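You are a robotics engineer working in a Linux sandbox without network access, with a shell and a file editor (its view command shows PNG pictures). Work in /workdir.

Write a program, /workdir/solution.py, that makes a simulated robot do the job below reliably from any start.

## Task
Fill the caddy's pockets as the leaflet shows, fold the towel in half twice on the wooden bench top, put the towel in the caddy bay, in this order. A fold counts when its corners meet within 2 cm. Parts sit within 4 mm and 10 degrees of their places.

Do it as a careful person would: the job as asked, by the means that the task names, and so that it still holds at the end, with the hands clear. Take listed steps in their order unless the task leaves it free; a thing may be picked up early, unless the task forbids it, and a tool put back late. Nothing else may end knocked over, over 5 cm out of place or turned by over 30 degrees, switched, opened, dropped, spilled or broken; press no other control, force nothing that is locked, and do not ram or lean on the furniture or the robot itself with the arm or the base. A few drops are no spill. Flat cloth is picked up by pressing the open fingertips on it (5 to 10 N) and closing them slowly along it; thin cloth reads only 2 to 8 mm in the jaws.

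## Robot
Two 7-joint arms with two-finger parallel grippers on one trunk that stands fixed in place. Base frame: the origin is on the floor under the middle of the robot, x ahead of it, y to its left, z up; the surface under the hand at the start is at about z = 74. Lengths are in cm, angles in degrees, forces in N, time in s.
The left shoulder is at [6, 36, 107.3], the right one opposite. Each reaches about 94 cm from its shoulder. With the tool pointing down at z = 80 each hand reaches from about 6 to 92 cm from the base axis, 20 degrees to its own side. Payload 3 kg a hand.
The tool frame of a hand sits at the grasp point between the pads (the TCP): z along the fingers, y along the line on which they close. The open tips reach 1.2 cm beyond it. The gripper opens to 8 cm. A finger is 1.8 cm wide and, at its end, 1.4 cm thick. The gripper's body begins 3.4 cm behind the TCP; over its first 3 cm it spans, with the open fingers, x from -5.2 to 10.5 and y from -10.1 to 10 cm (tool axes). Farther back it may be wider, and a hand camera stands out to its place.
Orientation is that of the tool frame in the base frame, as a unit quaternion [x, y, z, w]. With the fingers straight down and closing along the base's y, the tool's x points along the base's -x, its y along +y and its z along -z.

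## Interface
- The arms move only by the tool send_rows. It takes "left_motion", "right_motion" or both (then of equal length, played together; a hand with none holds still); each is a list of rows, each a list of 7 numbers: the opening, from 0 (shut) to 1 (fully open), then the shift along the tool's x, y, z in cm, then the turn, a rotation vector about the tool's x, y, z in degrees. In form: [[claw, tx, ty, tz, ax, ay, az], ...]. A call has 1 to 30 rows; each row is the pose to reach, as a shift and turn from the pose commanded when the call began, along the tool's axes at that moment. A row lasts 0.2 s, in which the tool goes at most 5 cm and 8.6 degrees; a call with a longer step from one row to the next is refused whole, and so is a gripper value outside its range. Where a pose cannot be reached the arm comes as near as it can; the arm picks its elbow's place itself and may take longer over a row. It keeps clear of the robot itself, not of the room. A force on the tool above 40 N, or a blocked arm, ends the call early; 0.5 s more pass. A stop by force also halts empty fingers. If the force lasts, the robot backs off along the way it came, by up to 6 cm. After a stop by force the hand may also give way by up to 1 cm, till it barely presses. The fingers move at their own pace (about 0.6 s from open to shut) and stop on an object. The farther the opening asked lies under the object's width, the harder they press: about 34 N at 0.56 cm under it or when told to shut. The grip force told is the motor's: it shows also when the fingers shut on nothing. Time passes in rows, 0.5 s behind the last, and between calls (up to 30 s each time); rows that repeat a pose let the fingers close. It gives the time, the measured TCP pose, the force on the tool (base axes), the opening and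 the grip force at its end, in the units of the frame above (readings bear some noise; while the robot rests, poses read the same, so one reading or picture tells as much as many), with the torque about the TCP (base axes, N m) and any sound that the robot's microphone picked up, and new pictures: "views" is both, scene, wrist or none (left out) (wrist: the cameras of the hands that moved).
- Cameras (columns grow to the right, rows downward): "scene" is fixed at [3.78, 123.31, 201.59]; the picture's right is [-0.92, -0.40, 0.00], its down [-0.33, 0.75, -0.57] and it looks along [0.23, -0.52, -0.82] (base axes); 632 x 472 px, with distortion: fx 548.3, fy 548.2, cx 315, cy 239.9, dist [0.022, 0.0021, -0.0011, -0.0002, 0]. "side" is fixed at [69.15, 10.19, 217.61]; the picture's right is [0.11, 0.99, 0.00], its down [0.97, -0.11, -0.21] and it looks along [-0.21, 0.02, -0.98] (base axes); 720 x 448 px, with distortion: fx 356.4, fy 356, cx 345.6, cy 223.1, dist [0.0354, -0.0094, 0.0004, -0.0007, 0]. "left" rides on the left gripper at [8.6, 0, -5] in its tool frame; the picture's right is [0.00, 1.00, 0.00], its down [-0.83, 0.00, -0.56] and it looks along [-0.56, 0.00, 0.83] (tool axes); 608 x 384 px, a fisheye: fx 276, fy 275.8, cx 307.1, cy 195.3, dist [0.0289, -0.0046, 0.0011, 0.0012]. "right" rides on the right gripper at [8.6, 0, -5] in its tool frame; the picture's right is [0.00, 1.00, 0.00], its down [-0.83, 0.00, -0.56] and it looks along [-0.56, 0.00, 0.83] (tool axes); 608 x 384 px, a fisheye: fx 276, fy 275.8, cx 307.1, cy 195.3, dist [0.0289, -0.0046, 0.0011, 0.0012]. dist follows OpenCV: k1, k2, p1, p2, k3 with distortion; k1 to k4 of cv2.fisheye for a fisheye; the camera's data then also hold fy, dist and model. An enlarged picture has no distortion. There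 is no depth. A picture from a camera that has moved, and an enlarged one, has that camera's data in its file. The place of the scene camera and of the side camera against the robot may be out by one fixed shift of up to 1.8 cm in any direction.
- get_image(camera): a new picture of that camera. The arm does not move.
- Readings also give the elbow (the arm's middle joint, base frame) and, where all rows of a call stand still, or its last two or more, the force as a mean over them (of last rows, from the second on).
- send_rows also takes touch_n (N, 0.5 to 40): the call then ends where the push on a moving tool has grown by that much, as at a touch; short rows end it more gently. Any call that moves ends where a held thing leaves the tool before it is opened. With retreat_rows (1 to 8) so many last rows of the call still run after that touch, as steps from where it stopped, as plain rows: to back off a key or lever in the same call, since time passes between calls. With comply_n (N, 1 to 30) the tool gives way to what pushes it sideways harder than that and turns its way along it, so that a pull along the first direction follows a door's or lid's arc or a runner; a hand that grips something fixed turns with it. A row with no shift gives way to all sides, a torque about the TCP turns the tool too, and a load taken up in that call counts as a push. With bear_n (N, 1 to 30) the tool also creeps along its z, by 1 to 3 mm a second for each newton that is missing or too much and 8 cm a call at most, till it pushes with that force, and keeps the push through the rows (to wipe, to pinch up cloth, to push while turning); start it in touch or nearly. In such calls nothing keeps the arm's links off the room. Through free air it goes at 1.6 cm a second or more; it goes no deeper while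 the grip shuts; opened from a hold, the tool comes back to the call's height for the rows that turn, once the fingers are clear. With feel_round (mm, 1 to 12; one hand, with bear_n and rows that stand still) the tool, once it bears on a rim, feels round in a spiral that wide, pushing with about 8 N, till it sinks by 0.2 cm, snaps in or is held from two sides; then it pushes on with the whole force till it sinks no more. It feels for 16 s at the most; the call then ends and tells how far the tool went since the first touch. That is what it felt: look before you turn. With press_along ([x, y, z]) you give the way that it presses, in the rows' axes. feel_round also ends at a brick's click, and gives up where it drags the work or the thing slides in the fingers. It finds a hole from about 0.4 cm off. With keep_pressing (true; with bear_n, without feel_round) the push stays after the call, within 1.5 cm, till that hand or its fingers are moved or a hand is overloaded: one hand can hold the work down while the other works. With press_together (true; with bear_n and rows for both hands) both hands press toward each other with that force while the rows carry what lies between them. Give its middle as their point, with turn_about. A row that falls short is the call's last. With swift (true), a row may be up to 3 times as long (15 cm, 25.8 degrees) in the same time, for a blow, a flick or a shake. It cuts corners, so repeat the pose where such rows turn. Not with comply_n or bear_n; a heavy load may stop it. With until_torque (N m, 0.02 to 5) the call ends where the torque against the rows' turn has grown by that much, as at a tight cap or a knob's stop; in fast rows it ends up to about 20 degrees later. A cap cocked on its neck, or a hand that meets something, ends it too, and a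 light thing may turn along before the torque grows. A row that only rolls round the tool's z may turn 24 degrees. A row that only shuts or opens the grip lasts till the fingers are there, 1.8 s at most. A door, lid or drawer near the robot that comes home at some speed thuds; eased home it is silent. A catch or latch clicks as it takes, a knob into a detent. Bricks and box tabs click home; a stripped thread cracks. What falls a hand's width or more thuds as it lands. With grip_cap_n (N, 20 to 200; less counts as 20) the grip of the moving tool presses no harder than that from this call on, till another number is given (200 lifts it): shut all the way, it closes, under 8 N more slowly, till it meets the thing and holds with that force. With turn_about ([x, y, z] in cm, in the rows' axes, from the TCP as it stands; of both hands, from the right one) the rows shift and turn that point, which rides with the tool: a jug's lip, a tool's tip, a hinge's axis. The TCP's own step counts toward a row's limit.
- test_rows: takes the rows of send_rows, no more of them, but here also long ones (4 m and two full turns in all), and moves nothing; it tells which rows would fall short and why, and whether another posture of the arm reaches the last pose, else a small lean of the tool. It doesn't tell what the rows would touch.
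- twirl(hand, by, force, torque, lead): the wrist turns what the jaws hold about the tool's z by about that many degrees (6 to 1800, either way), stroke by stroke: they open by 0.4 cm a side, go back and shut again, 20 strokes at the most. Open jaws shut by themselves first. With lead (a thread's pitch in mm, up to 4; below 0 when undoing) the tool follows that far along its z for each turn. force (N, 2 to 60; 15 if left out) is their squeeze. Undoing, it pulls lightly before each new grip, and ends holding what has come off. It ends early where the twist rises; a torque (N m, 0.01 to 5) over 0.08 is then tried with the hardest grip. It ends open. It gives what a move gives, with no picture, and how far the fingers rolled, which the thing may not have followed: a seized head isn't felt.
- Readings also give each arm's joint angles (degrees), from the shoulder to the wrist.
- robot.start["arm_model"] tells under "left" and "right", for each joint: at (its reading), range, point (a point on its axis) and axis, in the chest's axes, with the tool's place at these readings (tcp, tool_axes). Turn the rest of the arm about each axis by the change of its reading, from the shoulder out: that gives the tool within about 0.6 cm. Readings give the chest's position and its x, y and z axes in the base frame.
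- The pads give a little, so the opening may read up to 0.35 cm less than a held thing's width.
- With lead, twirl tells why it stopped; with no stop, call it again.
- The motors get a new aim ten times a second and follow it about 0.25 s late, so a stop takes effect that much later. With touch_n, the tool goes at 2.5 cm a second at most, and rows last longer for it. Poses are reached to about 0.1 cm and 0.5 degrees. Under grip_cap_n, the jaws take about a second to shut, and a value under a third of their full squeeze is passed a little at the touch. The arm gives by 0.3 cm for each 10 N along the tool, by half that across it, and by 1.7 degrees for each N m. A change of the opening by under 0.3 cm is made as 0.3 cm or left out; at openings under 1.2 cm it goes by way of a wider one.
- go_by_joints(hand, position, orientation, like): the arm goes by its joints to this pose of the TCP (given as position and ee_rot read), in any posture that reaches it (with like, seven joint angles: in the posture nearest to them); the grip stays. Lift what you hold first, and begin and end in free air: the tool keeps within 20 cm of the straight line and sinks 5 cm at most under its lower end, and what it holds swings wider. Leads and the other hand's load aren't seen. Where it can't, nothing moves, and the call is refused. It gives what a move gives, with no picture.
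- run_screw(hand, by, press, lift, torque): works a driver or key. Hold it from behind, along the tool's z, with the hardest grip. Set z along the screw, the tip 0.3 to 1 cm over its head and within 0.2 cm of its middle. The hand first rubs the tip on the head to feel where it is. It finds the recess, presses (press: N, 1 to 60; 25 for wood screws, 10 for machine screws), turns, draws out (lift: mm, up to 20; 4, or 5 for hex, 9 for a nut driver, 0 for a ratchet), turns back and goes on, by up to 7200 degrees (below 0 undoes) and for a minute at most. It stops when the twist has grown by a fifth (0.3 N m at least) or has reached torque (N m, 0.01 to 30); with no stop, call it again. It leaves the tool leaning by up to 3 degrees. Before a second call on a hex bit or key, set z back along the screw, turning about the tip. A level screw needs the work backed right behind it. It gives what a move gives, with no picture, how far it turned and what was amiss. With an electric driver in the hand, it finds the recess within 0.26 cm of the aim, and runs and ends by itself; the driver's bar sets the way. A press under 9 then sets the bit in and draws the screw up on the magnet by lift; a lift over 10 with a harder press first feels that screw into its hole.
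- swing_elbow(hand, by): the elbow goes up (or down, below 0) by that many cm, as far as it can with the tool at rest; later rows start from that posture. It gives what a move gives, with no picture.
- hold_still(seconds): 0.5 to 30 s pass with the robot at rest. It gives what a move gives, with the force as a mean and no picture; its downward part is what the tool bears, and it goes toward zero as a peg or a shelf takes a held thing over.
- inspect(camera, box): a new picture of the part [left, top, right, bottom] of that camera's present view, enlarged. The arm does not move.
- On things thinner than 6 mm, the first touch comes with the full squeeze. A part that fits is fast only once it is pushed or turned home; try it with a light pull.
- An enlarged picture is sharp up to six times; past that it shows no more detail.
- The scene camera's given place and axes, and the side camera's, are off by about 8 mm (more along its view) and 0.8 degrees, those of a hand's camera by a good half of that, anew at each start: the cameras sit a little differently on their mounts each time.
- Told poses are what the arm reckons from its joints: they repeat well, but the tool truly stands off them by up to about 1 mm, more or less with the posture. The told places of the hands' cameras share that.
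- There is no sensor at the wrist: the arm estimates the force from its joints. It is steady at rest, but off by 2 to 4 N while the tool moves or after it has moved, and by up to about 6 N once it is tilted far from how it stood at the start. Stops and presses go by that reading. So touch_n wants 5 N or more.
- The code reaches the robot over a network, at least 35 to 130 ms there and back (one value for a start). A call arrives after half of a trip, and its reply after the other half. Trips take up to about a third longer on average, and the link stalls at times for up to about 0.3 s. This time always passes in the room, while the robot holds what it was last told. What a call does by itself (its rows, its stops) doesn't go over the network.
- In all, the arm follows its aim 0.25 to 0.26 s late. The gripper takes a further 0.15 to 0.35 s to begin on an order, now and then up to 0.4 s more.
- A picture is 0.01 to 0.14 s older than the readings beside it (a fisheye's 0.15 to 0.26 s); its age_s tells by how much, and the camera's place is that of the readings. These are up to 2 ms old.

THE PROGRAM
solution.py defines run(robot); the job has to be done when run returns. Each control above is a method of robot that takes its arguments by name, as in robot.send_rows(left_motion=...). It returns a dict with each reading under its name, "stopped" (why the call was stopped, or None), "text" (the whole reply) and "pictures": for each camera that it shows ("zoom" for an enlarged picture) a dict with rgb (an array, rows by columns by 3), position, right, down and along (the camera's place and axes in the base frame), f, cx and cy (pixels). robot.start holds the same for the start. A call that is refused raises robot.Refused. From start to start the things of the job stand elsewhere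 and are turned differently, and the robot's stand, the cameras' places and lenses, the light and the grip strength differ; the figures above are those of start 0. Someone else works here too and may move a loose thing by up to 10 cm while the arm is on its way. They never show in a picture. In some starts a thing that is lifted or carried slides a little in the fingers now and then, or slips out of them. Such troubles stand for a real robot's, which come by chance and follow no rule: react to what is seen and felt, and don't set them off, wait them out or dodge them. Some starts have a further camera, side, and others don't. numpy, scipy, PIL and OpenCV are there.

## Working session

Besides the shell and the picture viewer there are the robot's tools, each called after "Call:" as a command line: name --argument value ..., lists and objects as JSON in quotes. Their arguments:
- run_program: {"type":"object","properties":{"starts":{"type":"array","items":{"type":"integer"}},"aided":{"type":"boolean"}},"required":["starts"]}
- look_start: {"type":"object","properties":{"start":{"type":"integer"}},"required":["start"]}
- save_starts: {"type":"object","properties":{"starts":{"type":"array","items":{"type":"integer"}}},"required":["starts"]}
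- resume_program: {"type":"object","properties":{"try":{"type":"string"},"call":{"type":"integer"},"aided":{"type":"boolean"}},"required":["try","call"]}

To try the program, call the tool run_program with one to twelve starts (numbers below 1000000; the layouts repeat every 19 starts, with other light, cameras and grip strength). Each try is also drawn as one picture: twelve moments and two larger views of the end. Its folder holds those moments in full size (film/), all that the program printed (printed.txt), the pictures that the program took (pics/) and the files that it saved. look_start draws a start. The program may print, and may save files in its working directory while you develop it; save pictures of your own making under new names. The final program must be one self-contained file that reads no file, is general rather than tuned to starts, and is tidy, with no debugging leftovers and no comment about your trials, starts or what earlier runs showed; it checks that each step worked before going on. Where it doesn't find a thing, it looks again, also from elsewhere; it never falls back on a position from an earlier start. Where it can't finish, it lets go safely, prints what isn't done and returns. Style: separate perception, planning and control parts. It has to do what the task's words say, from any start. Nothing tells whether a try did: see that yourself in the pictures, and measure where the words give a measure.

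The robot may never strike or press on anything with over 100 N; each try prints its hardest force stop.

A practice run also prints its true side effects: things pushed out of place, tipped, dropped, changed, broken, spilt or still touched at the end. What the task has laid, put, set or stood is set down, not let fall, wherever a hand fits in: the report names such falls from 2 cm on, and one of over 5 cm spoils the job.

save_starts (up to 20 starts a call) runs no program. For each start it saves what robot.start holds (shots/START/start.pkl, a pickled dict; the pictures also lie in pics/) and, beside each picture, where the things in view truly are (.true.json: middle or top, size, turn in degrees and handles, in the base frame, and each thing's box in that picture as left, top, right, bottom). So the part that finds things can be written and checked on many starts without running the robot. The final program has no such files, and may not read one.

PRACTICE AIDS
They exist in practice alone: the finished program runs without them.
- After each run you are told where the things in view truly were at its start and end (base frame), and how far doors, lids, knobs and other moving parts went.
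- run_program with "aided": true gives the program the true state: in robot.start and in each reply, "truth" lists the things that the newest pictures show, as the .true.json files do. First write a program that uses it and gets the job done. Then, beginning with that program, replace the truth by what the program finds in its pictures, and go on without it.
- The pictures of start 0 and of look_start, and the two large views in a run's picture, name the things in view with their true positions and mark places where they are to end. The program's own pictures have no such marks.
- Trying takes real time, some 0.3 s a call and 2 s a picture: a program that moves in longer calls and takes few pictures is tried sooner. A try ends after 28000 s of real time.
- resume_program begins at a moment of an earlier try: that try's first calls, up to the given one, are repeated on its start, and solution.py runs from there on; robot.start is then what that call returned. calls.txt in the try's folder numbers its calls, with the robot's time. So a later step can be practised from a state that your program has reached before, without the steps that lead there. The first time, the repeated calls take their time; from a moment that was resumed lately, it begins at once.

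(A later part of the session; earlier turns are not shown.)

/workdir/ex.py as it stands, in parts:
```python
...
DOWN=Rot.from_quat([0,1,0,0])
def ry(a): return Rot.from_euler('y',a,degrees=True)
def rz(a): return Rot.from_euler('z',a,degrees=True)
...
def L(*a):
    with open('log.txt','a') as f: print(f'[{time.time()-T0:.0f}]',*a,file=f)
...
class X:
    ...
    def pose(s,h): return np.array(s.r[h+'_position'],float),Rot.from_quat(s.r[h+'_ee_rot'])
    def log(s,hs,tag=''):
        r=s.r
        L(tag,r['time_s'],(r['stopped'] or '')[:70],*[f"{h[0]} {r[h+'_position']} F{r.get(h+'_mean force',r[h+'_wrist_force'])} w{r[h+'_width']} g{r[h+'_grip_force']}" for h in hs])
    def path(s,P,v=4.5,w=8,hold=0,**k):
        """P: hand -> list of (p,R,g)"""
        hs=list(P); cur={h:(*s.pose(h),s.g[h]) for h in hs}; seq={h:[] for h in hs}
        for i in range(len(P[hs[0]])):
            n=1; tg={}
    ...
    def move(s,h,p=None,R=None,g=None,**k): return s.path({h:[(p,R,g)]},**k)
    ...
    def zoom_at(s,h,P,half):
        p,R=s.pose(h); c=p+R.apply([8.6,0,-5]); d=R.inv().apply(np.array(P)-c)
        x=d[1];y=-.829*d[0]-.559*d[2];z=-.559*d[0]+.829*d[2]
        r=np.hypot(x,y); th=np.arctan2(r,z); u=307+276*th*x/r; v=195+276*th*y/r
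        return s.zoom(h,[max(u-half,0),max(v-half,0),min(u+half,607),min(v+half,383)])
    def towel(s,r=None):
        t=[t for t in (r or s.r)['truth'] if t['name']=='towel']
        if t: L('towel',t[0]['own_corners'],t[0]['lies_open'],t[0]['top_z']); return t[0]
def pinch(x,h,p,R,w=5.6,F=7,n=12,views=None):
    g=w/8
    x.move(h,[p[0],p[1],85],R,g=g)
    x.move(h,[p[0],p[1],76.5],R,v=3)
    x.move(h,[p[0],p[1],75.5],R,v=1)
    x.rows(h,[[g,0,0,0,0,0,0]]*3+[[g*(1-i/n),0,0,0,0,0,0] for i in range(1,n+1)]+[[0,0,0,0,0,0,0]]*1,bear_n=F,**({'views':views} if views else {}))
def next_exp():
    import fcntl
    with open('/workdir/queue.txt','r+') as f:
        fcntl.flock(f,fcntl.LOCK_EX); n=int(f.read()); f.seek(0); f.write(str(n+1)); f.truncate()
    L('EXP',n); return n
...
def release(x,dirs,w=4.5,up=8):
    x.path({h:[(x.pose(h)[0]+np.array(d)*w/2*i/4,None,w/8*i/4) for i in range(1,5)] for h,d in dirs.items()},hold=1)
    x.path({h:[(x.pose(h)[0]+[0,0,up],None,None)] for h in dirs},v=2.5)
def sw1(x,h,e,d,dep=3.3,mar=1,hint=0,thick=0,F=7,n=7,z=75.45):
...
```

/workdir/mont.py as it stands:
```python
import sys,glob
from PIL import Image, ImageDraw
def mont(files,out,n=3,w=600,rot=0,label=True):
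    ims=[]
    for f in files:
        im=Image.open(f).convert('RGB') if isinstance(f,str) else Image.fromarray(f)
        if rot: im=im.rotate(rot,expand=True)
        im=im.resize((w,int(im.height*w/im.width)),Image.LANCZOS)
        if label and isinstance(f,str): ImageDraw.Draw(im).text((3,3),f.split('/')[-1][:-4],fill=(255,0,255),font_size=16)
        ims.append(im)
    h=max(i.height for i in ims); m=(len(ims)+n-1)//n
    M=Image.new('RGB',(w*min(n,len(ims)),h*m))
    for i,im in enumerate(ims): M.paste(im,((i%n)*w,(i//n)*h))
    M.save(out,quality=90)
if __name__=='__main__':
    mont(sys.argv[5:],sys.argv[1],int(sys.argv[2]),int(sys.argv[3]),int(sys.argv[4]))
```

View /workdir/v/a.jpg

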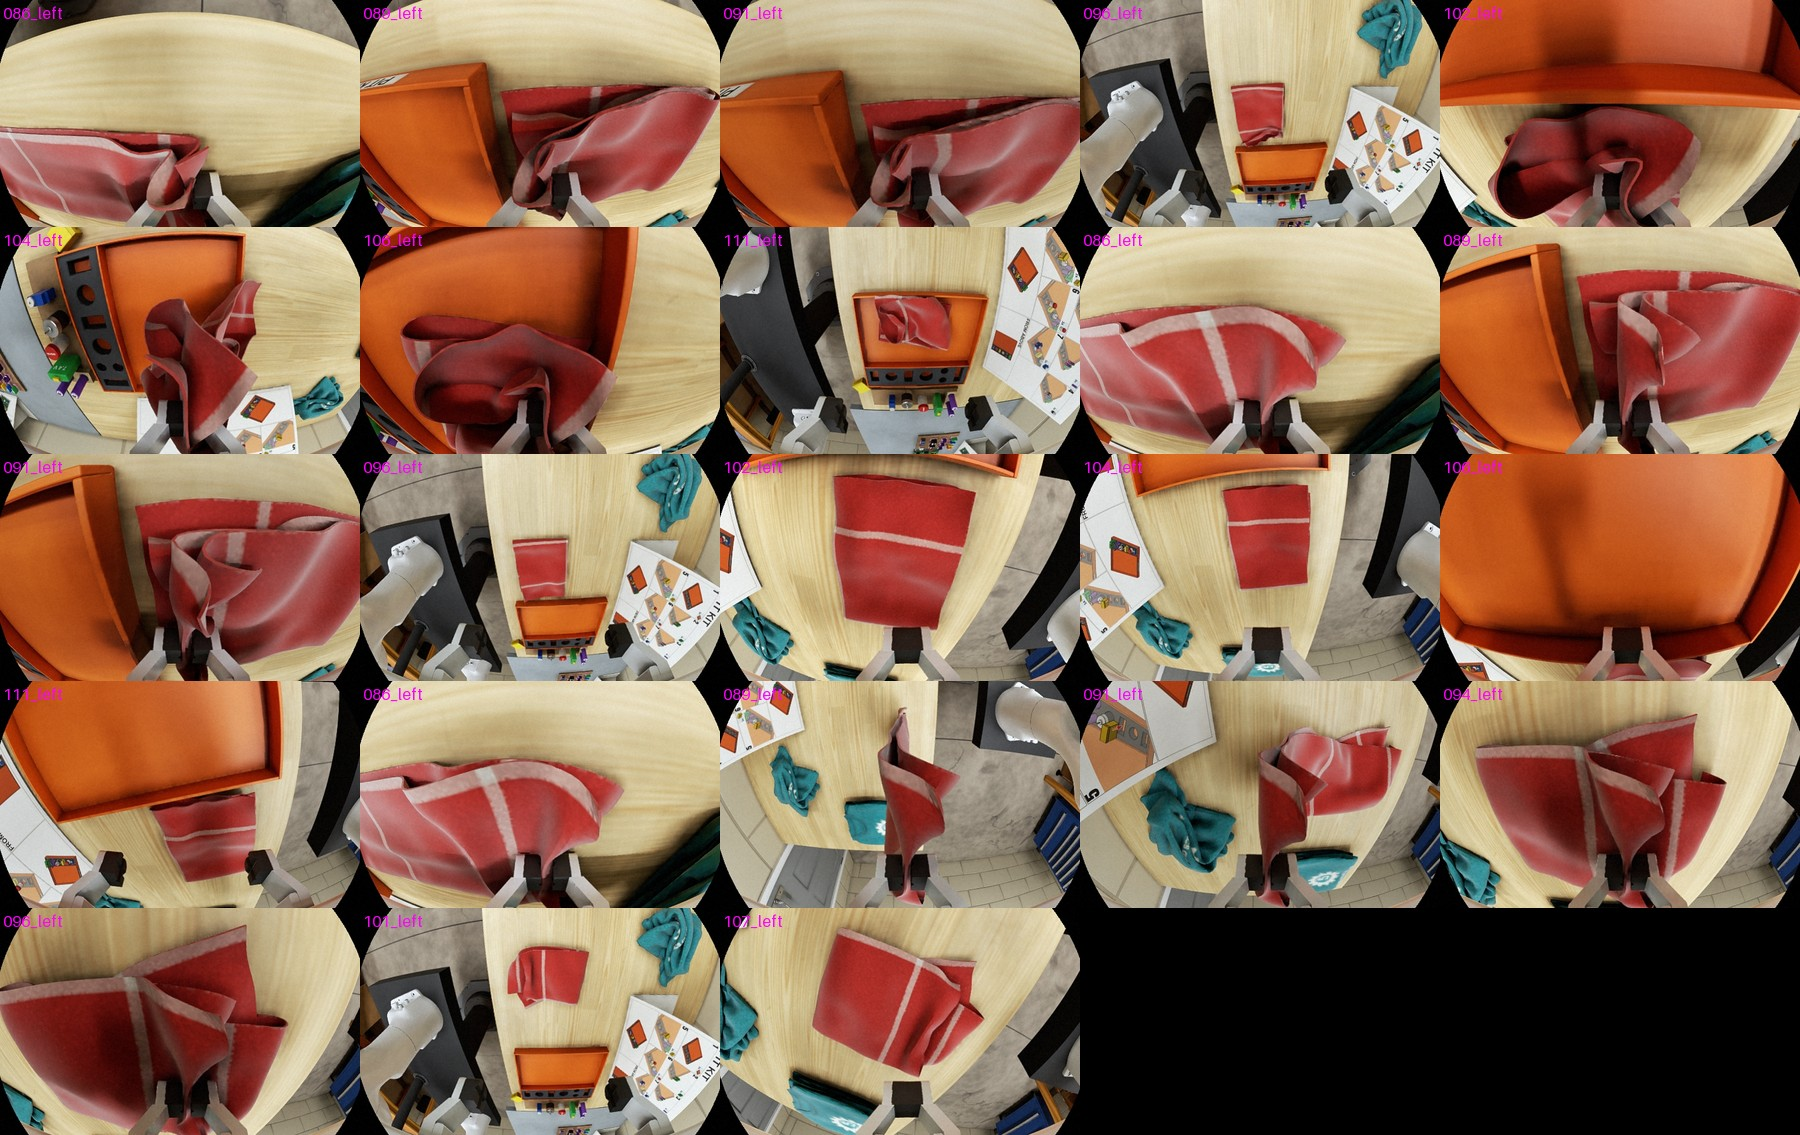

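```bash
cd /workdir
echo 0 > queue.txt
cat > solution.py <<'E'
import sys; sys.path.insert(0,'/workdir')
from ex import *
def run(robot):
    x=X(robot); e=next_exp(); h='left'
    def corners(cam='left'): return np.array(x.towel(robot.get_image(camera=cam))['own_corners'])
    def look():
        x.move(h,[52,42,108],DOWN,1); return corners()
    x.move('right',[38,-20,100],rz(90)*DOWN,1)
    C=corners(); ins=6.5
    a=(C[2]+C[3])/2
    sw1(x,h,[a[0]+ins,a[1]-.3],[0,1],dep=3.6,mar=1.6,hint=0,thick=.2); corners()
    p=x.pose(h)[0]
    x.path({h:[([p[0],p[1]+1,77],DOWN,None),([p[0],p[1]+6,77.5],None,None)]},v=1.5)
    x.path({h:[([p[0],p[1]+3,82],DOWN,None),([p[0],p[1]-6,89],None,None),([p[0],47,91],None,None)]},v=2,hold=1); C=corners(); b=(C[0]+C[1])/2; X0=b[0]+ins
    x.path({h:[([X0,b[1]+11,85],None,None),([X0,b[1]+4.5,79],None,None),([X0,b[1]+3.9,77],None,None)]},v=2,hold=1); corners()
    release(x,{h:[0,0,0]},w=4)
    C=look()
E
```

```text
(no output)
```

Call:
resume_program --try "011_start1" --call 58 --aided true

```text
start 1: the program ran to its end; ended at 136 s after 16 calls; force stops 0; side effects: none; picture: runs/015_start1/film.png
truly, at the start (base frame, cm): spare servo middle [42.7, -13.2, 77.2], turned -90.0 degrees; grease pot middle [53.1, -13.2, 77.6], turned -90.0 degrees; fuse case middle [33.2, -6.3, 75.1], turned 42.0 degrees; spare motor middle [47.6, -10.3, 78.5], turned -105.0 degrees; purple cell middle [62.9, -11.0, 78.6], turned -90.0 degrees; purple cell middle [62.9, -15.4, 78.6], turned -90.0 degrees; battery pack middle [58.0, -13.2, 78.7], turned -90.0 degrees; towel middle [54.8, 45.4, 75.9], its own corners [[59.0, 45.1, 74.1], [61.9, 56.2, 74.1], [54.7, 58.2, 74.1], [41.8, 39.1, 74.1]], 31% lying open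; wooden bench top top [67.5, 37.0, 74.0], turned 90.0 degrees; caddy bay top [50.5, 13.0, 74.6], turned -90.0 degrees; spares board middle [50.5, -13.2, 75.2], turned -90.0 degrees; pit caddy middle [50.5, 9.0, 75.5], turned -90.0 degrees; pit kit leaflet middle [79.9, 22.0, 87.3], turned -86.0 degrees
truly, at the end (base frame, cm): spare servo middle [42.7, -13.2, 77.2], turned -90.0 degrees; grease pot middle [53.1, -13.2, 77.6], turned -90.0 degrees; fuse case middle [33.2, -6.3, 75.1], turned 42.0 degrees; spare motor middle [47.6, -10.3, 78.5], turned -105.0 degrees; purple cell middle [62.9, -11.0, 78.6], turned -90.0 degrees; purple cell middle [62.9, -15.4, 78.6], turned -90.0 degrees; battery pack middle [58.0, -13.2, 78.7], turned -90.0 degrees; towel middle [43.2, 37.8, 74.7], its own corners [[38.8, 28.6, 74.3], [37.0, 27.9, 74.1], [37.9, 28.7, 77.2], [37.9, 29.2, 75.8]], 26% lying open; wooden bench top top [67.5, 37.0, 74.0], turned 90.0 degrees; caddy bay top [50.5, 13.0, 74.6], turned -90.0 degrees; spares board middle [50.5, -13.2, 75.2], turned -90.0 degrees; pit caddy middle [50.5, 9.0, 75.5], turned -90.0 degrees; pit kit leaflet middle [79.9, 22.0, 87.3], turned -86.0 degrees; processor module middle [57.1, -52.8, 76.4], turned -90.0 degrees
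```

```bash
cd /workdir && grep -E "towel|rows|EXP" runs/015_start1/log.txt | cut -c1-150; tail -1 runs/015_start1/calls.txt; python3 mont.py v/a.jpg 4 400 0 $(ls runs/015_start1/pics/*_left.png | tail -4)
```

```text
[1] EXP 0
[4] towel [[38.8, 24.3, 74.3], [37.3, 23.7, 74.1], [35.6, 63.2, 74.1], [36.2, 61.6, 75.4]] 0.49 76.2
[19] rows 120.9  l [42.44, 58.64, 75.39] F[1.6, 4.3, 8.4] w0.82 g8.0
[21] towel [[38.8, 24.9, 74.3], [37.3, 24.1, 74.1], [37.5, 62.2, 74.5], [36.9, 60.2, 76.1]] 0.45 77.3
[39] towel [[38.6, 28.6, 74.3], [37.0, 27.9, 74.1], [37.6, 50.4, 89.7], [36.6, 48.2, 90.8]] 0.27 92.4
[54] towel [[38.7, 28.6, 74.3], [37.0, 27.9, 74.1], [39.5, 35.5, 76.1], [39.0, 32.6, 78.3]] 0.26 78.3
[65] towel [[38.8, 28.6, 74.3], [37.0, 27.9, 74.1], [37.9, 28.7, 77.2], [37.9, 29.2, 75.8]] 0.26 77.2
74 135.7 s get_image
```

View /workdir/v/a.jpg

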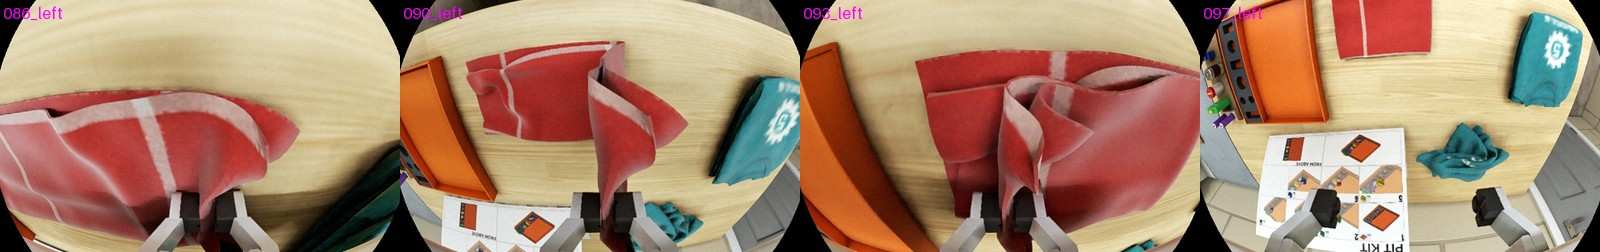

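```bash
cd /workdir && echo 0 > queue.txt
cat > solution.py <<'E'
import sys; sys.path.insert(0,'/workdir')
from ex import *
def run(robot):
    x=X(robot); e=next_exp(); h='left'
    def corners(cam='left'): return np.array(x.towel(robot.get_image(camera=cam))['own_corners'])
    def side(P):
        x.move(h,np.array(P)+[-2,0,10],ry(-22)*DOWN,1); x.zoom_at(h,np.array(P)+[2,3,0],110); return corners()
    C=corners()
    if e==0: 
        side([38,30,75]); x.r=robot.hold_still(seconds=3); corners()
    sw1(x,h,[44,47.8],[0,1],dep=[3.8,5][e],mar=1.6,hint=0,thick=.6,z=75.5); corners()
    p=x.pose(h)[0]
    x.path({h:[([p[0],p[1]-1,80],DOWN,None),([p[0],p[1]-5,88],None,None),([p[0],p[1]-12,97],None,None),([p[0],p[1]-13,100],None,None)]},v=2,hold=1); corners()
    x.path({h:[([59,13,100],rz(90)*DOWN,None)]},v=2,w=5,hold=2); corners()
    x.path({h:[([60,13,96],None,None),([57,13,92],None,None),([44,13,80],None,None),([41.5,13,77.3],None,None)]},v=1.5); corners()
    release(x,{h:[0,0,0]},w=4)
    x.move(h,[52,18,98],rz(90)*DOWN,1); corners()
E
```

```text
(no output)
```

Call:
resume_program --try "015_start1" --call 74 --aided true

```text
start 1: the program crashed; ended at 155 s after 17 calls; force stops 0; side effects: shop towel is still touched; picture: runs/016_start1/film.png
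truly, at the start (base frame, cm): spare servo middle [42.7, -13.2, 77.2], turned -90.0 degrees; grease pot middle [53.1, -13.2, 77.6], turned -90.0 degrees; fuse case middle [33.2, -6.3, 75.1], turned 42.0 degrees; spare motor middle [47.6, -10.3, 78.5], turned -105.0 degrees; purple cell middle [62.9, -11.0, 78.6], turned -90.0 degrees; purple cell middle [62.9, -15.4, 78.6], turned -90.0 degrees; battery pack middle [58.0, -13.2, 78.7], turned -90.0 degrees; towel middle [54.8, 45.4, 75.9], its own corners [[59.0, 45.1, 74.1], [61.9, 56.2, 74.1], [54.7, 58.2, 74.1], [41.8, 39.1, 74.1]], 31% lying open; wooden bench top top [67.5, 37.0, 74.0], turned 90.0 degrees; caddy bay top [50.5, 13.0, 74.6], turned -90.0 degrees; spares board middle [50.5, -13.2, 75.2], turned -90.0 degrees; pit caddy middle [50.5, 9.0, 75.5], turned -90.0 degrees; pit kit leaflet middle [79.9, 22.0, 87.3], turned -86.0 degrees
truly, at the end (base frame, cm): spare servo middle [42.7, -13.2, 77.2], turned -90.0 degrees; grease pot middle [53.1, -13.2, 77.6], turned -90.0 degrees; fuse case middle [33.2, -6.3, 75.1], turned 42.0 degrees; spare motor middle [47.6, -10.3, 78.5], turned -105.0 degrees; purple cell middle [62.9, -11.0, 78.6], turned -90.0 degrees; purple cell middle [62.9, -15.4, 78.6], turned -90.0 degrees; battery pack middle [58.0, -13.2, 78.7], turned -90.0 degrees; towel middle [43.2, 35.6, 75.3], its own corners [[38.2, 27.0, 74.3], [36.4, 26.3, 74.1], [37.3, 27.5, 76.9], [37.3, 27.8, 75.7]], 23% lying open; wooden bench top top [67.5, 37.0, 74.0], turned 90.0 degrees; caddy bay top [50.5, 13.0, 74.6], turned -90.0 degrees; spares board middle [50.5, -13.2, 75.2], turned -90.0 degrees; folded team t-shirt middle [48.9, 77.7, 77.1], turned -89.0 degrees; folded team t-shirt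 middle [49.8, 78.2, 75.0], turned -91.0 degrees; pit caddy middle [50.5, 9.0, 75.5], turned -90.0 degrees; team t-shirt middle [78.5, 60.8, 76.6], its own corners (two of the hem, then the upper outer ends) [[84.0, 63.1, 74.6], [81.4, 58.5, 74.2], [77.6, 64.2, 74.1], [78.6, 46.2, 74.7]], the middle of its top edge [74.5, 57.0, 74.2], 20% lying open; pit kit leaflet middle [79.9, 22.0, 87.3], turned -86.0 degrees
Traceback (most recent call last):
  File "solution.py", line 15, in run
    x.path({h:[([60,13,96],None,None),([57,13,92],None,None),([44,13,80],None,None),([41.5,13,77.3],None,None)]},v=1.5); corners()
    ~~~~~~^^^^^^^^^^^^^^^^^^^^^^^^^^^^^^^^^^^^^^^^^^^^^^^^^^^^^^^^^^^^^^^^^^^^^^^^^^^^^^^^^^^^^^^^^^^^^^^^^^^^^^^^^^^^^
  File "/workdir/ex.py", line 42, in path
    s.r=s.robot.send_rows(**m,**k); s.log(hs)
        ~~~~~~~~~~~~~~~~~^^^^^^^^^
Refused: row 1 steps farther than a row can; nothing moved
```

```bash
cd /workdir && grep -E "towel|rows|EXP" runs/016_start1/log.txt | cut -c1-150; python3 mont.py v/a.jpg 3 560 0 runs/016_start1/pics/*_zoom.png $(ls runs/016_start1/pics/*_left.png | tail -5)
```

```text
[56] EXP 0
[58] towel [[38.8, 28.6, 74.3], [37.0, 27.9, 74.1], [37.9, 28.7, 77.2], [37.9, 29.2, 75.8]] 0.26 77.2
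[63] towel [[38.8, 28.6, 74.3], [37.0, 27.9, 74.1], [37.9, 28.7, 77.2], [37.9, 29.2, 75.8]] 0.26 77.2
[66] towel [[38.8, 28.6, 74.3], [37.0, 27.9, 74.1], [37.9, 28.7, 77.2], [37.9, 29.2, 75.8]] 0.26 77.2
[82] rows 151.0  l [44.12, 44.0, 75.48] F[0.0, 2.3, 6.0] w0.4 g6.8
[84] towel [[38.1, 27.4, 74.3], [36.4, 26.8, 74.1], [37.2, 27.8, 76.9], [37.2, 28.1, 75.7]] 0.25 77.2
[92] towel [[38.2, 26.9, 74.3], [36.4, 26.3, 74.1], [37.3, 27.4, 76.9], [37.3, 27.8, 75.7]] 0.24 79.3
[97] towel [[38.2, 26.9, 74.3], [36.4, 26.3, 74.1], [37.3, 27.4, 76.9], [37.3, 27.8, 75.7]] 0.23 79.4
```

View /workdir/v/a.jpg

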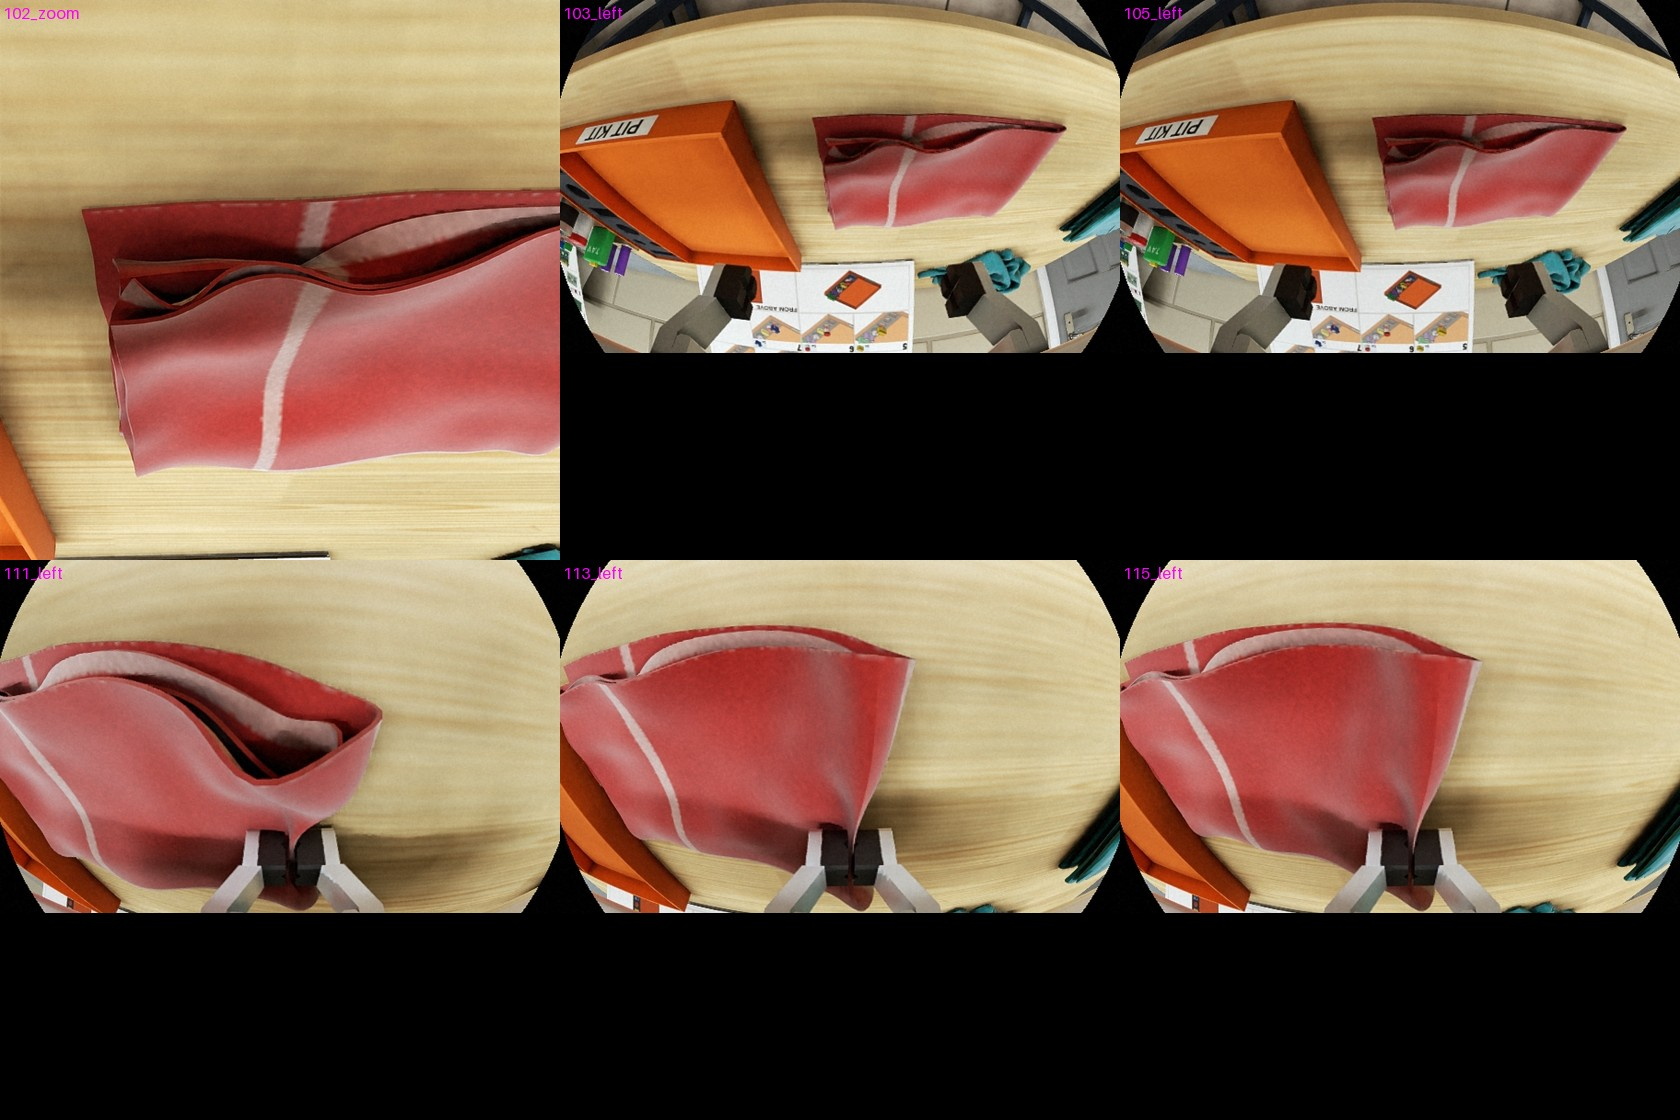

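```bash
cd /workdir && cut -c1-220 runs/016_start1/log.txt | tail -9
```

```text
[69]  146.9  l [43.98, 46.68, 77.43] F[-1.9, 0.5, -0.5] w5.4 g0.0
[71]  148.2  l [44.07, 46.68, 75.9] F[0.4, -0.1, 2.3] w5.4 g0.0
[82] rows 151.0  l [44.12, 44.0, 75.48] F[0.0, 2.3, 6.0] w0.4 g6.8
[84] towel [[38.1, 27.4, 74.3], [36.4, 26.8, 74.1], [37.2, 27.8, 76.9], [37.2, 28.1, 75.7]] 0.25 77.2
[89]  152.9  l [43.92, 43.2, 78.86] F[-0.6, 0.6, 1.8] w0.2 g38.1
[92] towel [[38.2, 26.9, 74.3], [36.4, 26.3, 74.1], [37.3, 27.4, 76.9], [37.3, 27.8, 75.7]] 0.24 79.3
[96]  154.2  l [43.97, 42.94, 78.99] F[0.3, 1.5, 2.8] w0.2 g37.9
[97] towel [[38.2, 26.9, 74.3], [36.4, 26.3, 74.1], [37.3, 27.4, 76.9], [37.3, 27.8, 75.7]] 0.23 79.4
[100]  155.2  l [44.2, 42.3, 79.2] F[0.1, 0.3, 1.5] w0.2 g38.7
```

```bash
cd /workdir && python3 - <<'E'
s=open('ex.py').read()
s=s.replace("""for h in hs])
    def path""","""for h in hs])
        t=[l for l in r['text'].split('\\n') if l and not re.match(r'(time_s|left_|right_|chest|truth|pictures)',l)]
        if t: L('   TEXT',' | '.join(t)[:400])
    def path""")
open('ex.py','w').write(s)
E
echo 0 > queue.txt
cat > solution.py <<'E'
import sys; sys.path.insert(0,'/workdir')
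from ex import *
def run(robot):
    x=X(robot); e=next_exp(); h='left'
    def corners(cam='left'): return np.array(x.towel(robot.get_image(camera=cam))['own_corners'])
    C=corners()
    if e==0: sw1(x,h,[44,47.8],[0,1],dep=6,mar=1.4,hint=0,thick=.5,z=75.5,n=10)
    else: pinch(x,h,[44,43],DOWN,w=7,F=9)
    corners()
    p=x.pose(h)[0]
    x.path({h:[([p[0],p[1]-1,80],DOWN,None),([p[0],p[1]-5,88],None,None),([p[0],p[1]-12,97],None,None),([p[0],p[1]-13,100],None,None)]},v=2,hold=1); L(x.r['text']); corners()
    if x.pose(h)[0][2]<95: return
    x.path({h:[([59,13,100],rz(90)*DOWN,None)]},v=2,w=5,hold=2); corners()
    x.path({h:[([60,13,94],None,None),([57,13,90],None,None),([45,13,80],None,None),([43,13,77.3],None,None)]},v=1.5); corners()
    release(x,{h:[0,0,0]},w=5)
    x.move(h,[52,18,98],rz(90)*DOWN,1); corners()
E
```

```text
(no output)
```

Call:
resume_program --try "015_start1" --call 74 --aided true

```text
start 1: the program ran to its end; ended at 165 s after 16 calls; force stops 0; side effects: none; picture: runs/017_start1/film.png
truly, at the start (base frame, cm): spare servo middle [42.7, -13.2, 77.2], turned -90.0 degrees; grease pot middle [53.1, -13.2, 77.6], turned -90.0 degrees; fuse case middle [33.2, -6.3, 75.1], turned 42.0 degrees; spare motor middle [47.6, -10.3, 78.5], turned -105.0 degrees; purple cell middle [62.9, -11.0, 78.6], turned -90.0 degrees; purple cell middle [62.9, -15.4, 78.6], turned -90.0 degrees; battery pack middle [58.0, -13.2, 78.7], turned -90.0 degrees; towel middle [54.8, 45.4, 75.9], its own corners [[59.0, 45.1, 74.1], [61.9, 56.2, 74.1], [54.7, 58.2, 74.1], [41.8, 39.1, 74.1]], 31% lying open; wooden bench top top [67.5, 37.0, 74.0], turned 90.0 degrees; caddy bay top [50.5, 13.0, 74.6], turned -90.0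 degrees; spares board middle [50.5, -13.2, 75.2], turned -90.0 degrees; pit caddy middle [50.5, 9.0, 75.5], turned -90.0 degrees; pit kit leaflet middle [79.9, 22.0, 87.3], turned -86.0 degrees
truly, at the end (base frame, cm): spare servo middle [42.7, -13.2, 77.2], turned -90.0 degrees; grease pot middle [53.1, -13.2, 77.6], turned -90.0 degrees; fuse case middle [33.2, -6.3, 75.1], turned 42.0 degrees; spare motor middle [47.6, -10.3, 78.5], turned -105.0 degrees; purple cell middle [62.9, -11.0, 78.6], turned -90.0 degrees; purple cell middle [62.9, -15.4, 78.6], turned -90.0 degrees; battery pack middle [58.0, -13.2, 78.7], turned -90.0 degrees; towel middle [49.6, 13.0, 75.4], its own corners [[61.4, 7.8, 74.8], [57.9, 8.4, 74.7], [57.3, 5.1, 75.5], [58.8, 7.9, 75.0]], 27% lying open; wooden bench top top [67.5, 37.0, 74.0], turned 90.0 degrees; caddy bay top [50.5, 13.0, 74.6], turned -90.0 degrees; pit caddy middle [50.5, 9.0, 75.5], turned -90.0 degrees; spares board middle [50.5, -13.2, 75.2], turned -90.0 degrees; pit kit leaflet middle [79.9, 22.0, 87.3], turned -86.0 degrees; processor module middle [57.1, -52.8, 76.4], turned -90.0 degrees
```

Call:
resume_program --try "015_start1" --call 74 --aided true

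```text
start 1: the program ran to its end; ended at 169 s after 16 calls; force stops 0; side effects: none; picture: runs/018_start1/film.png
truly, at the start (base frame, cm): spare servo middle [42.7, -13.2, 77.2], turned -90.0 degrees; grease pot middle [53.1, -13.2, 77.6], turned -90.0 degrees; fuse case middle [33.2, -6.3, 75.1], turned 42.0 degrees; spare motor middle [47.6, -10.3, 78.5], turned -105.0 degrees; purple cell middle [62.9, -11.0, 78.6], turned -90.0 degrees; purple cell middle [62.9, -15.4, 78.6], turned -90.0 degrees; battery pack middle [58.0, -13.2, 78.7], turned -90.0 degrees; towel middle [54.8, 45.4, 75.9], its own corners [[59.0, 45.1, 74.1], [61.9, 56.2, 74.1], [54.7, 58.2, 74.1], [41.8, 39.1, 74.1]], 31% lying open; wooden bench top top [67.5, 37.0, 74.0], turned 90.0 degrees; caddy bay top [50.5, 13.0, 74.6], turned -90.0 degrees; spares board middle [50.5, -13.2, 75.2], turned -90.0 degrees; pit caddy middle [50.5, 9.0, 75.5], turned -90.0 degrees; pit kit leaflet middle [79.9, 22.0, 87.3], turned -86.0 degrees
truly, at the end (base frame, cm): spare servo middle [42.7, -13.2, 77.2], turned -90.0 degrees; grease pot middle [53.1, -13.2, 77.6], turned -90.0 degrees; fuse case middle [33.2, -6.3, 75.1], turned 42.0 degrees; spare motor middle [47.6, -10.3, 78.5], turned -105.0 degrees; purple cell middle [62.9, -11.0, 78.6], turned -90.0 degrees; purple cell middle [62.9, -15.4, 78.6], turned -90.0 degrees; battery pack middle [58.0, -13.2, 78.7], turned -90.0 degrees; towel middle [43.2, 34.9, 74.7], its own corners [[38.7, 25.9, 74.3], [36.9, 25.2, 74.1], [37.7, 25.8, 77.1], [37.7, 26.4, 75.7]], 26% lying open; wooden bench top top [67.5, 37.0, 74.0], turned 90.0 degrees; caddy bay top [50.5, 13.0, 74.6], turned -90.0 degrees; pit caddy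 middle [50.5, 9.0, 75.5], turned -90.0 degrees; spares board middle [50.5, -13.2, 75.2], turned -90.0 degrees; pit kit leaflet middle [79.9, 22.0, 87.3], turned -86.0 degrees; processor module middle [57.1, -52.8, 76.4], turned -90.0 degrees
```

```bash
cd /workdir && cut -c1-200 runs/017_start1/log.txt;  grep -E "towel|rows|EXP|TEXT" runs/018_start1/log.txt | cut -c1-200; python3 mont.py v/a.jpg 4 400 0 $(ls runs/017_start1/pics/*_left.png | tail -4) $(ls runs/018_start1/pics/*_left.png | tail -4)
```

```text
[1] EXP 0
[2] towel [[38.8, 28.6, 74.3], [37.0, 27.9, 74.1], [37.9, 28.7, 77.2], [37.9, 29.2, 75.8]] 0.26 77.2
[3]  137.7  l [43.94, 45.52, 84.98] F[0.0, -0.1, 1.7] w7.4 g0.0
[3]    TEXT left joints allow a turn about the tool's z of: [180.0, -180.0]
[5]  139.7  l [44.04, 45.59, 77.57] F[-0.2, 0.1, 1.7] w7.4 g0.2
[5]    TEXT left joints allow a turn about the tool's z of: [240.0, -190.0]
[7]  141.2  l [43.89, 45.54, 75.7] F[0.2, 0.1, 2.8] w7.4 g0.1
[7]    TEXT left joints allow a turn about the tool's z of: [240.0, -190.0]
[19] rows 144.6  l [43.95, 41.83, 75.55] F[-0.3, 2.2, 6.0] w0.75 g7.2
[19]    TEXT left joints allow a turn about the tool's z of: [250.0, -180.0]
[22] towel [[38.3, 27.1, 74.3], [36.5, 26.6, 74.1], [37.4, 27.3, 76.9], [37.4, 27.8, 75.6]] 0.23 77.1
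[40]  148.8  l [43.95, 28.77, 99.8] F[-0.5, 2.8, 0.7] w0.33 g38.5
[40]    TEXT left joints allow a turn about the tool's z of: [270.0, -100.0]
[40] time_s: 148.8
left_position: [43.95, 28.77, 99.8]
left_ee_rot: [0.003, 1.0, 0.001, -0.001]
left_wrist_force: [-0.5, 2.8, 0.7]
left_moment: [-0.25, -0.05, -0.03]
left_width: 0.33
left_grip_force: 38.5
left_joint angles: [46.5, -27.3, -36.3, 153.0, -20.4, 51.6, 26.2]
left_elbow: [3.61, 45.6, 138.39]
right_position: [37.98, -19.89, 99.96]
right_ee_rot: [0.708, -0.707, 0.0, -0.001]
right_wrist_force: [0.9, -1.5, 0.4]
right_moment: [0.22, 0.27, -0.02]
right_width: 8.0
right_grip_force: 0.0
right_joint angles: [148.4, 50.3, -122.3, 155.0, 45.5, 66.1, -98.8]
right_elbow: [-8.71, -18.81, 130.9]
left joints allow a turn about the tool's z of: [270.0, -100.0]
chest position: [0.01, -0.0, 107.3]
chest axes: [[1.0, 0.0, 0.0], [0.0, 1.0, 0.0], [0.0, 0.0, 1.0]]
[42] towel [[39.0, 29.7, 79.5], [39.2, 29.6, 78.7], [35.9, 26.7, 84.6], [38.4, 27.4, 82.8]] 0.07 101.1
[63]  153.8  l [59.06, 13.02, 100.0] F[0.33, -0.01, 1.51] w0.33 g37.8
[63]    TEXT left joints allow a turn about the tool's z of: [320.0, -10.0]
[66] towel [[58.6, 8.4, 79.4], [58.8, 8.7, 78.8], [61.4, 5.2, 84.7], [60.8, 7.8, 82.8]] 0.07 101.2
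[89]  159.3  l [42.93, 12.92, 77.34] F[1.4, -0.4, 2.6] w0.33 g38.0
[89]    TEXT left joints allow a turn about the tool's z of: [360.0, -40.0]
[91] towel [[61.4, 7.8, 74.8], [57.9, 8.4, 74.7], [57.3, 5.1, 75.5], [58.8, 7.9, 75.0]] 0.25 78.5
[99]  161.7  l [42.93, 12.93, 77.34] F[1.21, -0.19, 2.18] w5.03 g0.0
[99]    TEXT left joints allow a turn about the tool's z of: [360.0, -40.0]
[101]  163.1  l [42.92, 12.95, 85.32] F[-1.0, -0.3, 2.0] w5.03 g0.1
[101]    TEXT left joints allow a turn about the tool's z of: [330.0, 0.0]
[103]  164.5  l [52.02, 18.03, 98.04] F[0.1, -0.9, 1.8] w8.0 g0.2
[103]    TEXT left joints allow a turn about the tool's z of: [320.0, 0.0]
[105] towel [[61.4, 7.8, 74.8], [57.9, 8.4, 74.7], [57.3, 5.1, 75.5], [58.8, 7.9, 75.0]] 0.27 78.5
[1] EXP 1
[2] towel [[38.8, 28.6, 74.3], [37.0, 27.9, 74.1], [37.9, 28.7, 77.2], [37.9, 29.2, 75.8]] 0.26 77.2
[4]    TEXT left joints allow a turn about the tool's z of: [190.0, -130.0]
[8]    TEXT left joints allow a turn about the tool's z of: [250.0, -180.0]
[11]    TEXT left joints allow a turn about the tool's z of: [250.0, -180.0]
[36] rows 149.2  l [44.02, 43.05, 75.73] F[-0.19, 0.67, 8.93] w0.0 g29.5
[36]    TEXT left joints allow a turn about the tool's z of: [250.0, -180.0]
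[38] towel [[38.7, 25.8, 74.3], [36.9, 25.2, 74.1], [37.7, 25.8, 77.1], [37.7, 26.4, 75.7]] 0.25 77.2
[43]    TEXT left joints allow a turn about the tool's z of: [260.0, -110.0]
[44] towel [[38.7, 25.9, 74.3], [36.9, 25.2, 74.1], [37.7, 25.8, 77.1], [37.7, 26.4, 75.7]] 0.26 77.1
[48]    TEXT left joints allow a turn about the tool's z of: [320.0, -10.0]
[49] towel [[38.7, 25.9, 74.3], [36.9, 25.2, 74.1], [37.7, 25.8, 77.1], [37.7, 26.4, 75.7]] 0.26 77.1
[54]    TEXT left joints allow a turn about the tool's z of: [360.0, -40.0]
[55] towel [[38.7, 25.9, 74.3], [36.9, 25.2, 74.1], [37.7, 25.8, 77.1], [37.7, 26.4, 75.7]] 0.26 77.1
[57]    TEXT left joints allow a turn about the tool's z of: [360.0, -40.0]
[58]    TEXT left joints allow a turn about the tool's z of: [330.0, 0.0]
[60]    TEXT left joints allow a turn about the tool's z of: [320.0, 0.0]
[61] towel [[38.7, 25.9, 74.3], [36.9, 25.2, 74.1], [37.7, 25.8, 77.1], [37.7, 26.4, 75.7]] 0.26 77.1
```

View /workdir/v/a.jpg

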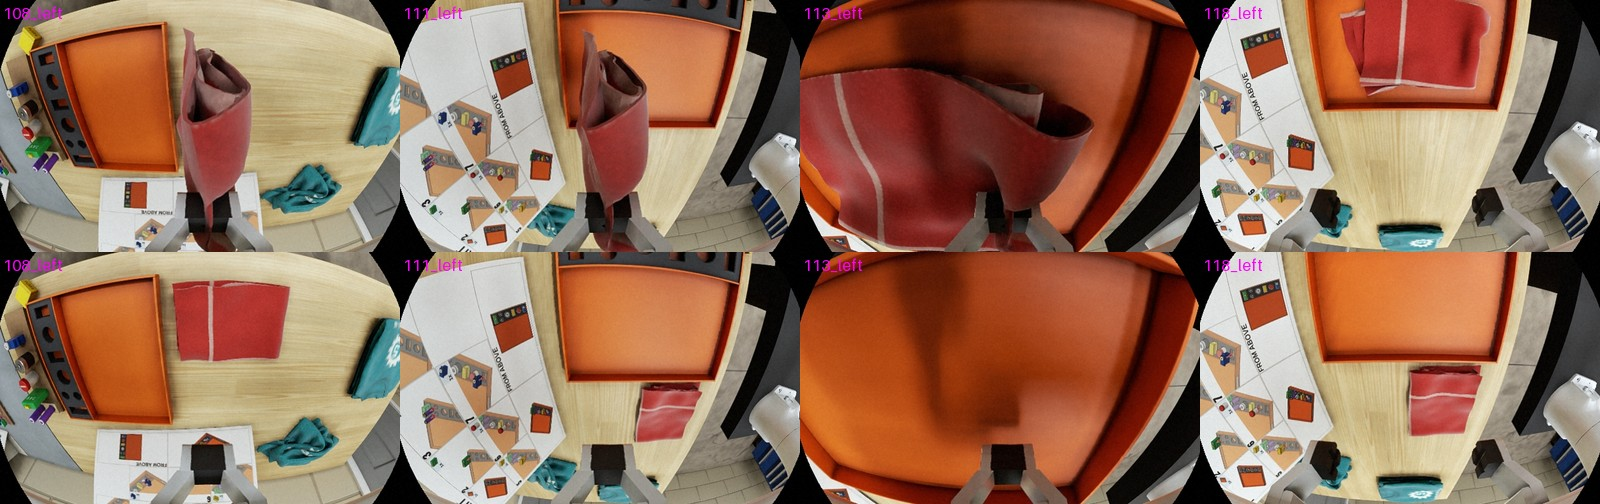

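```bash
cd /workdir && sed -i "s/(time_s|left_|right_|chest|truth|pictures)/(time_s|left_|right_|chest|truth|pictures|left joints allow|right joints allow)/" ex.py
echo 0 > queue.txt
cat > solution.py <<'E'
import sys; sys.path.insert(0,'/workdir')
from ex import *
def run(robot):
    x=X(robot); e=next_exp(); h='left'
    def corners(cam='left'): return np.array(x.towel(robot.get_image(camera=cam))['own_corners'])
    C=corners()
    sw1(x,h,[49.8,[37.5,35][e]],[1,0],dep=[4.5,5.5][e],mar=1.6,hint=-90,thick=.4,z=75.5,n=9)
    corners()
    p=x.pose(h)[0]
    x.path({h:[([p[0]-1,p[1],80],rz(-90)*DOWN,None),([p[0]-4,p[1],87],None,None),([p[0]-6,p[1],94],None,None)]},v=2,hold=1); corners()
    if x.pose(h)[0][2]<92: return
    x.path({h:[([50,20,94],rz(-45)*DOWN,None),([50,7,94],DOWN,None)]},v=2,w=5,hold=2); corners()
    x.path({h:[([50,6.5,89],None,None),([50,9,85],None,None),([50,15,79],None,None),([50,16.5,77.3],None,None)]},v=1.5); corners()
    release(x,{h:[0,0,0]},w=5)
    x.move(h,[58,14,102],DOWN,1); corners()
E
```

```text
(no output)
```

Call:
resume_program --try "015_start1" --call 74 --aided true

```text
start 1: the program ran to its end; ended at 169 s after 16 calls; force stops 0; side effects: none; picture: runs/019_start1/film.png
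truly, at the start (base frame, cm): spare servo middle [42.7, -13.2, 77.2], turned -90.0 degrees; grease pot middle [53.1, -13.2, 77.6], turned -90.0 degrees; fuse case middle [33.2, -6.3, 75.1], turned 42.0 degrees; spare motor middle [47.6, -10.3, 78.5], turned -105.0 degrees; purple cell middle [62.9, -11.0, 78.6], turned -90.0 degrees; purple cell middle [62.9, -15.4, 78.6], turned -90.0 degrees; battery pack middle [58.0, -13.2, 78.7], turned -90.0 degrees; towel middle [54.8, 45.4, 75.9], its own corners [[59.0, 45.1, 74.1], [61.9, 56.2, 74.1], [54.7, 58.2, 74.1], [41.8, 39.1, 74.1]], 31% lying open; wooden bench top top [67.5, 37.0, 74.0], turned 90.0 degrees; caddy bay top [50.5, 13.0, 74.6], turned -90.0 degrees; spares board middle [50.5, -13.2, 75.2], turned -90.0 degrees; pit caddy middle [50.5, 9.0, 75.5], turned -90.0 degrees; pit kit leaflet middle [79.9, 22.0, 87.3], turned -86.0 degrees
truly, at the end (base frame, cm): spare servo middle [42.7, -13.2, 77.2], turned -90.0 degrees; grease pot middle [53.1, -13.2, 77.6], turned -90.0 degrees; fuse case middle [33.2, -6.3, 75.1], turned 42.0 degrees; spare motor middle [47.6, -10.3, 78.5], turned -105.0 degrees; purple cell middle [62.9, -11.0, 78.6], turned -90.0 degrees; purple cell middle [62.9, -15.4, 78.6], turned -90.0 degrees; battery pack middle [58.0, -13.2, 78.7], turned -90.0 degrees; towel middle [49.6, 13.5, 75.7], its own corners [[52.0, 10.9, 74.7], [51.1, 14.7, 74.7], [59.2, 9.8, 74.7], [58.2, 9.3, 74.7]], 23% lying open; wooden bench top top [67.5, 37.0, 74.0], turned 90.0 degrees; caddy bay top [50.5, 13.0, 74.6], turned -90.0 degrees; pit caddy middle [50.5, 9.0, 75.5], turned -90.0 degrees; spares board middle [50.5, -13.2, 75.2], turned -90.0 degrees; pit kit leaflet middle [79.9, 22.0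, 87.3], turned -86.0 degrees; processor module middle [57.1, -52.8, 76.4], turned -90.0 degrees
```

Call:
resume_program --try "015_start1" --call 74 --aided true

```text
start 1: the program ran to its end; ended at 164 s after 16 calls; force stops 0; side effects: none; picture: runs/020_start1/film.png
truly, at the start (base frame, cm): spare servo middle [42.7, -13.2, 77.2], turned -90.0 degrees; grease pot middle [53.1, -13.2, 77.6], turned -90.0 degrees; fuse case middle [33.2, -6.3, 75.1], turned 42.0 degrees; spare motor middle [47.6, -10.3, 78.5], turned -105.0 degrees; purple cell middle [62.9, -11.0, 78.6], turned -90.0 degrees; purple cell middle [62.9, -15.4, 78.6], turned -90.0 degrees; battery pack middle [58.0, -13.2, 78.7], turned -90.0 degrees; towel middle [54.8, 45.4, 75.9], its own corners [[59.0, 45.1, 74.1], [61.9, 56.2, 74.1], [54.7, 58.2, 74.1], [41.8, 39.1, 74.1]], 31% lying open; wooden bench top top [67.5, 37.0, 74.0], turned 90.0 degrees; caddy bay top [50.5, 13.0, 74.6], turned -90.0 degrees; spares board middle [50.5, -13.2, 75.2], turned -90.0 degrees; pit caddy middle [50.5, 9.0, 75.5], turned -90.0 degrees; pit kit leaflet middle [79.9, 22.0, 87.3], turned -86.0 degrees
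truly, at the end (base frame, cm): spare servo middle [42.7, -13.2, 77.2], turned -90.0 degrees; grease pot middle [53.1, -13.2, 77.6], turned -90.0 degrees; fuse case middle [33.2, -6.3, 75.1], turned 42.0 degrees; spare motor middle [47.6, -10.3, 78.5], turned -105.0 degrees; purple cell middle [62.9, -11.0, 78.6], turned -90.0 degrees; purple cell middle [62.9, -15.4, 78.6], turned -90.0 degrees; battery pack middle [58.0, -13.2, 78.7], turned -90.0 degrees; towel middle [48.7, 14.5, 76.1], its own corners [[54.6, 11.0, 74.7], [53.8, 11.0, 74.7], [57.8, 10.8, 76.1], [56.6, 11.0, 74.8]], 19% lying open; wooden bench top top [67.5, 37.0, 74.0], turned 90.0 degrees; caddy bay top [50.5, 13.0, 74.6], turned -90.0 degrees; pit caddy middle [50.5, 9.0, 75.5], turned -90.0 degrees; spares board middle [50.5, -13.2, 75.2], turned -90.0 degrees; pit kit leaflet middle [79.9, 22.0, 87.3], turned -86.0 degrees; processor module middle [57.1, -52.8, 76.4], turned -90.0 degrees
```

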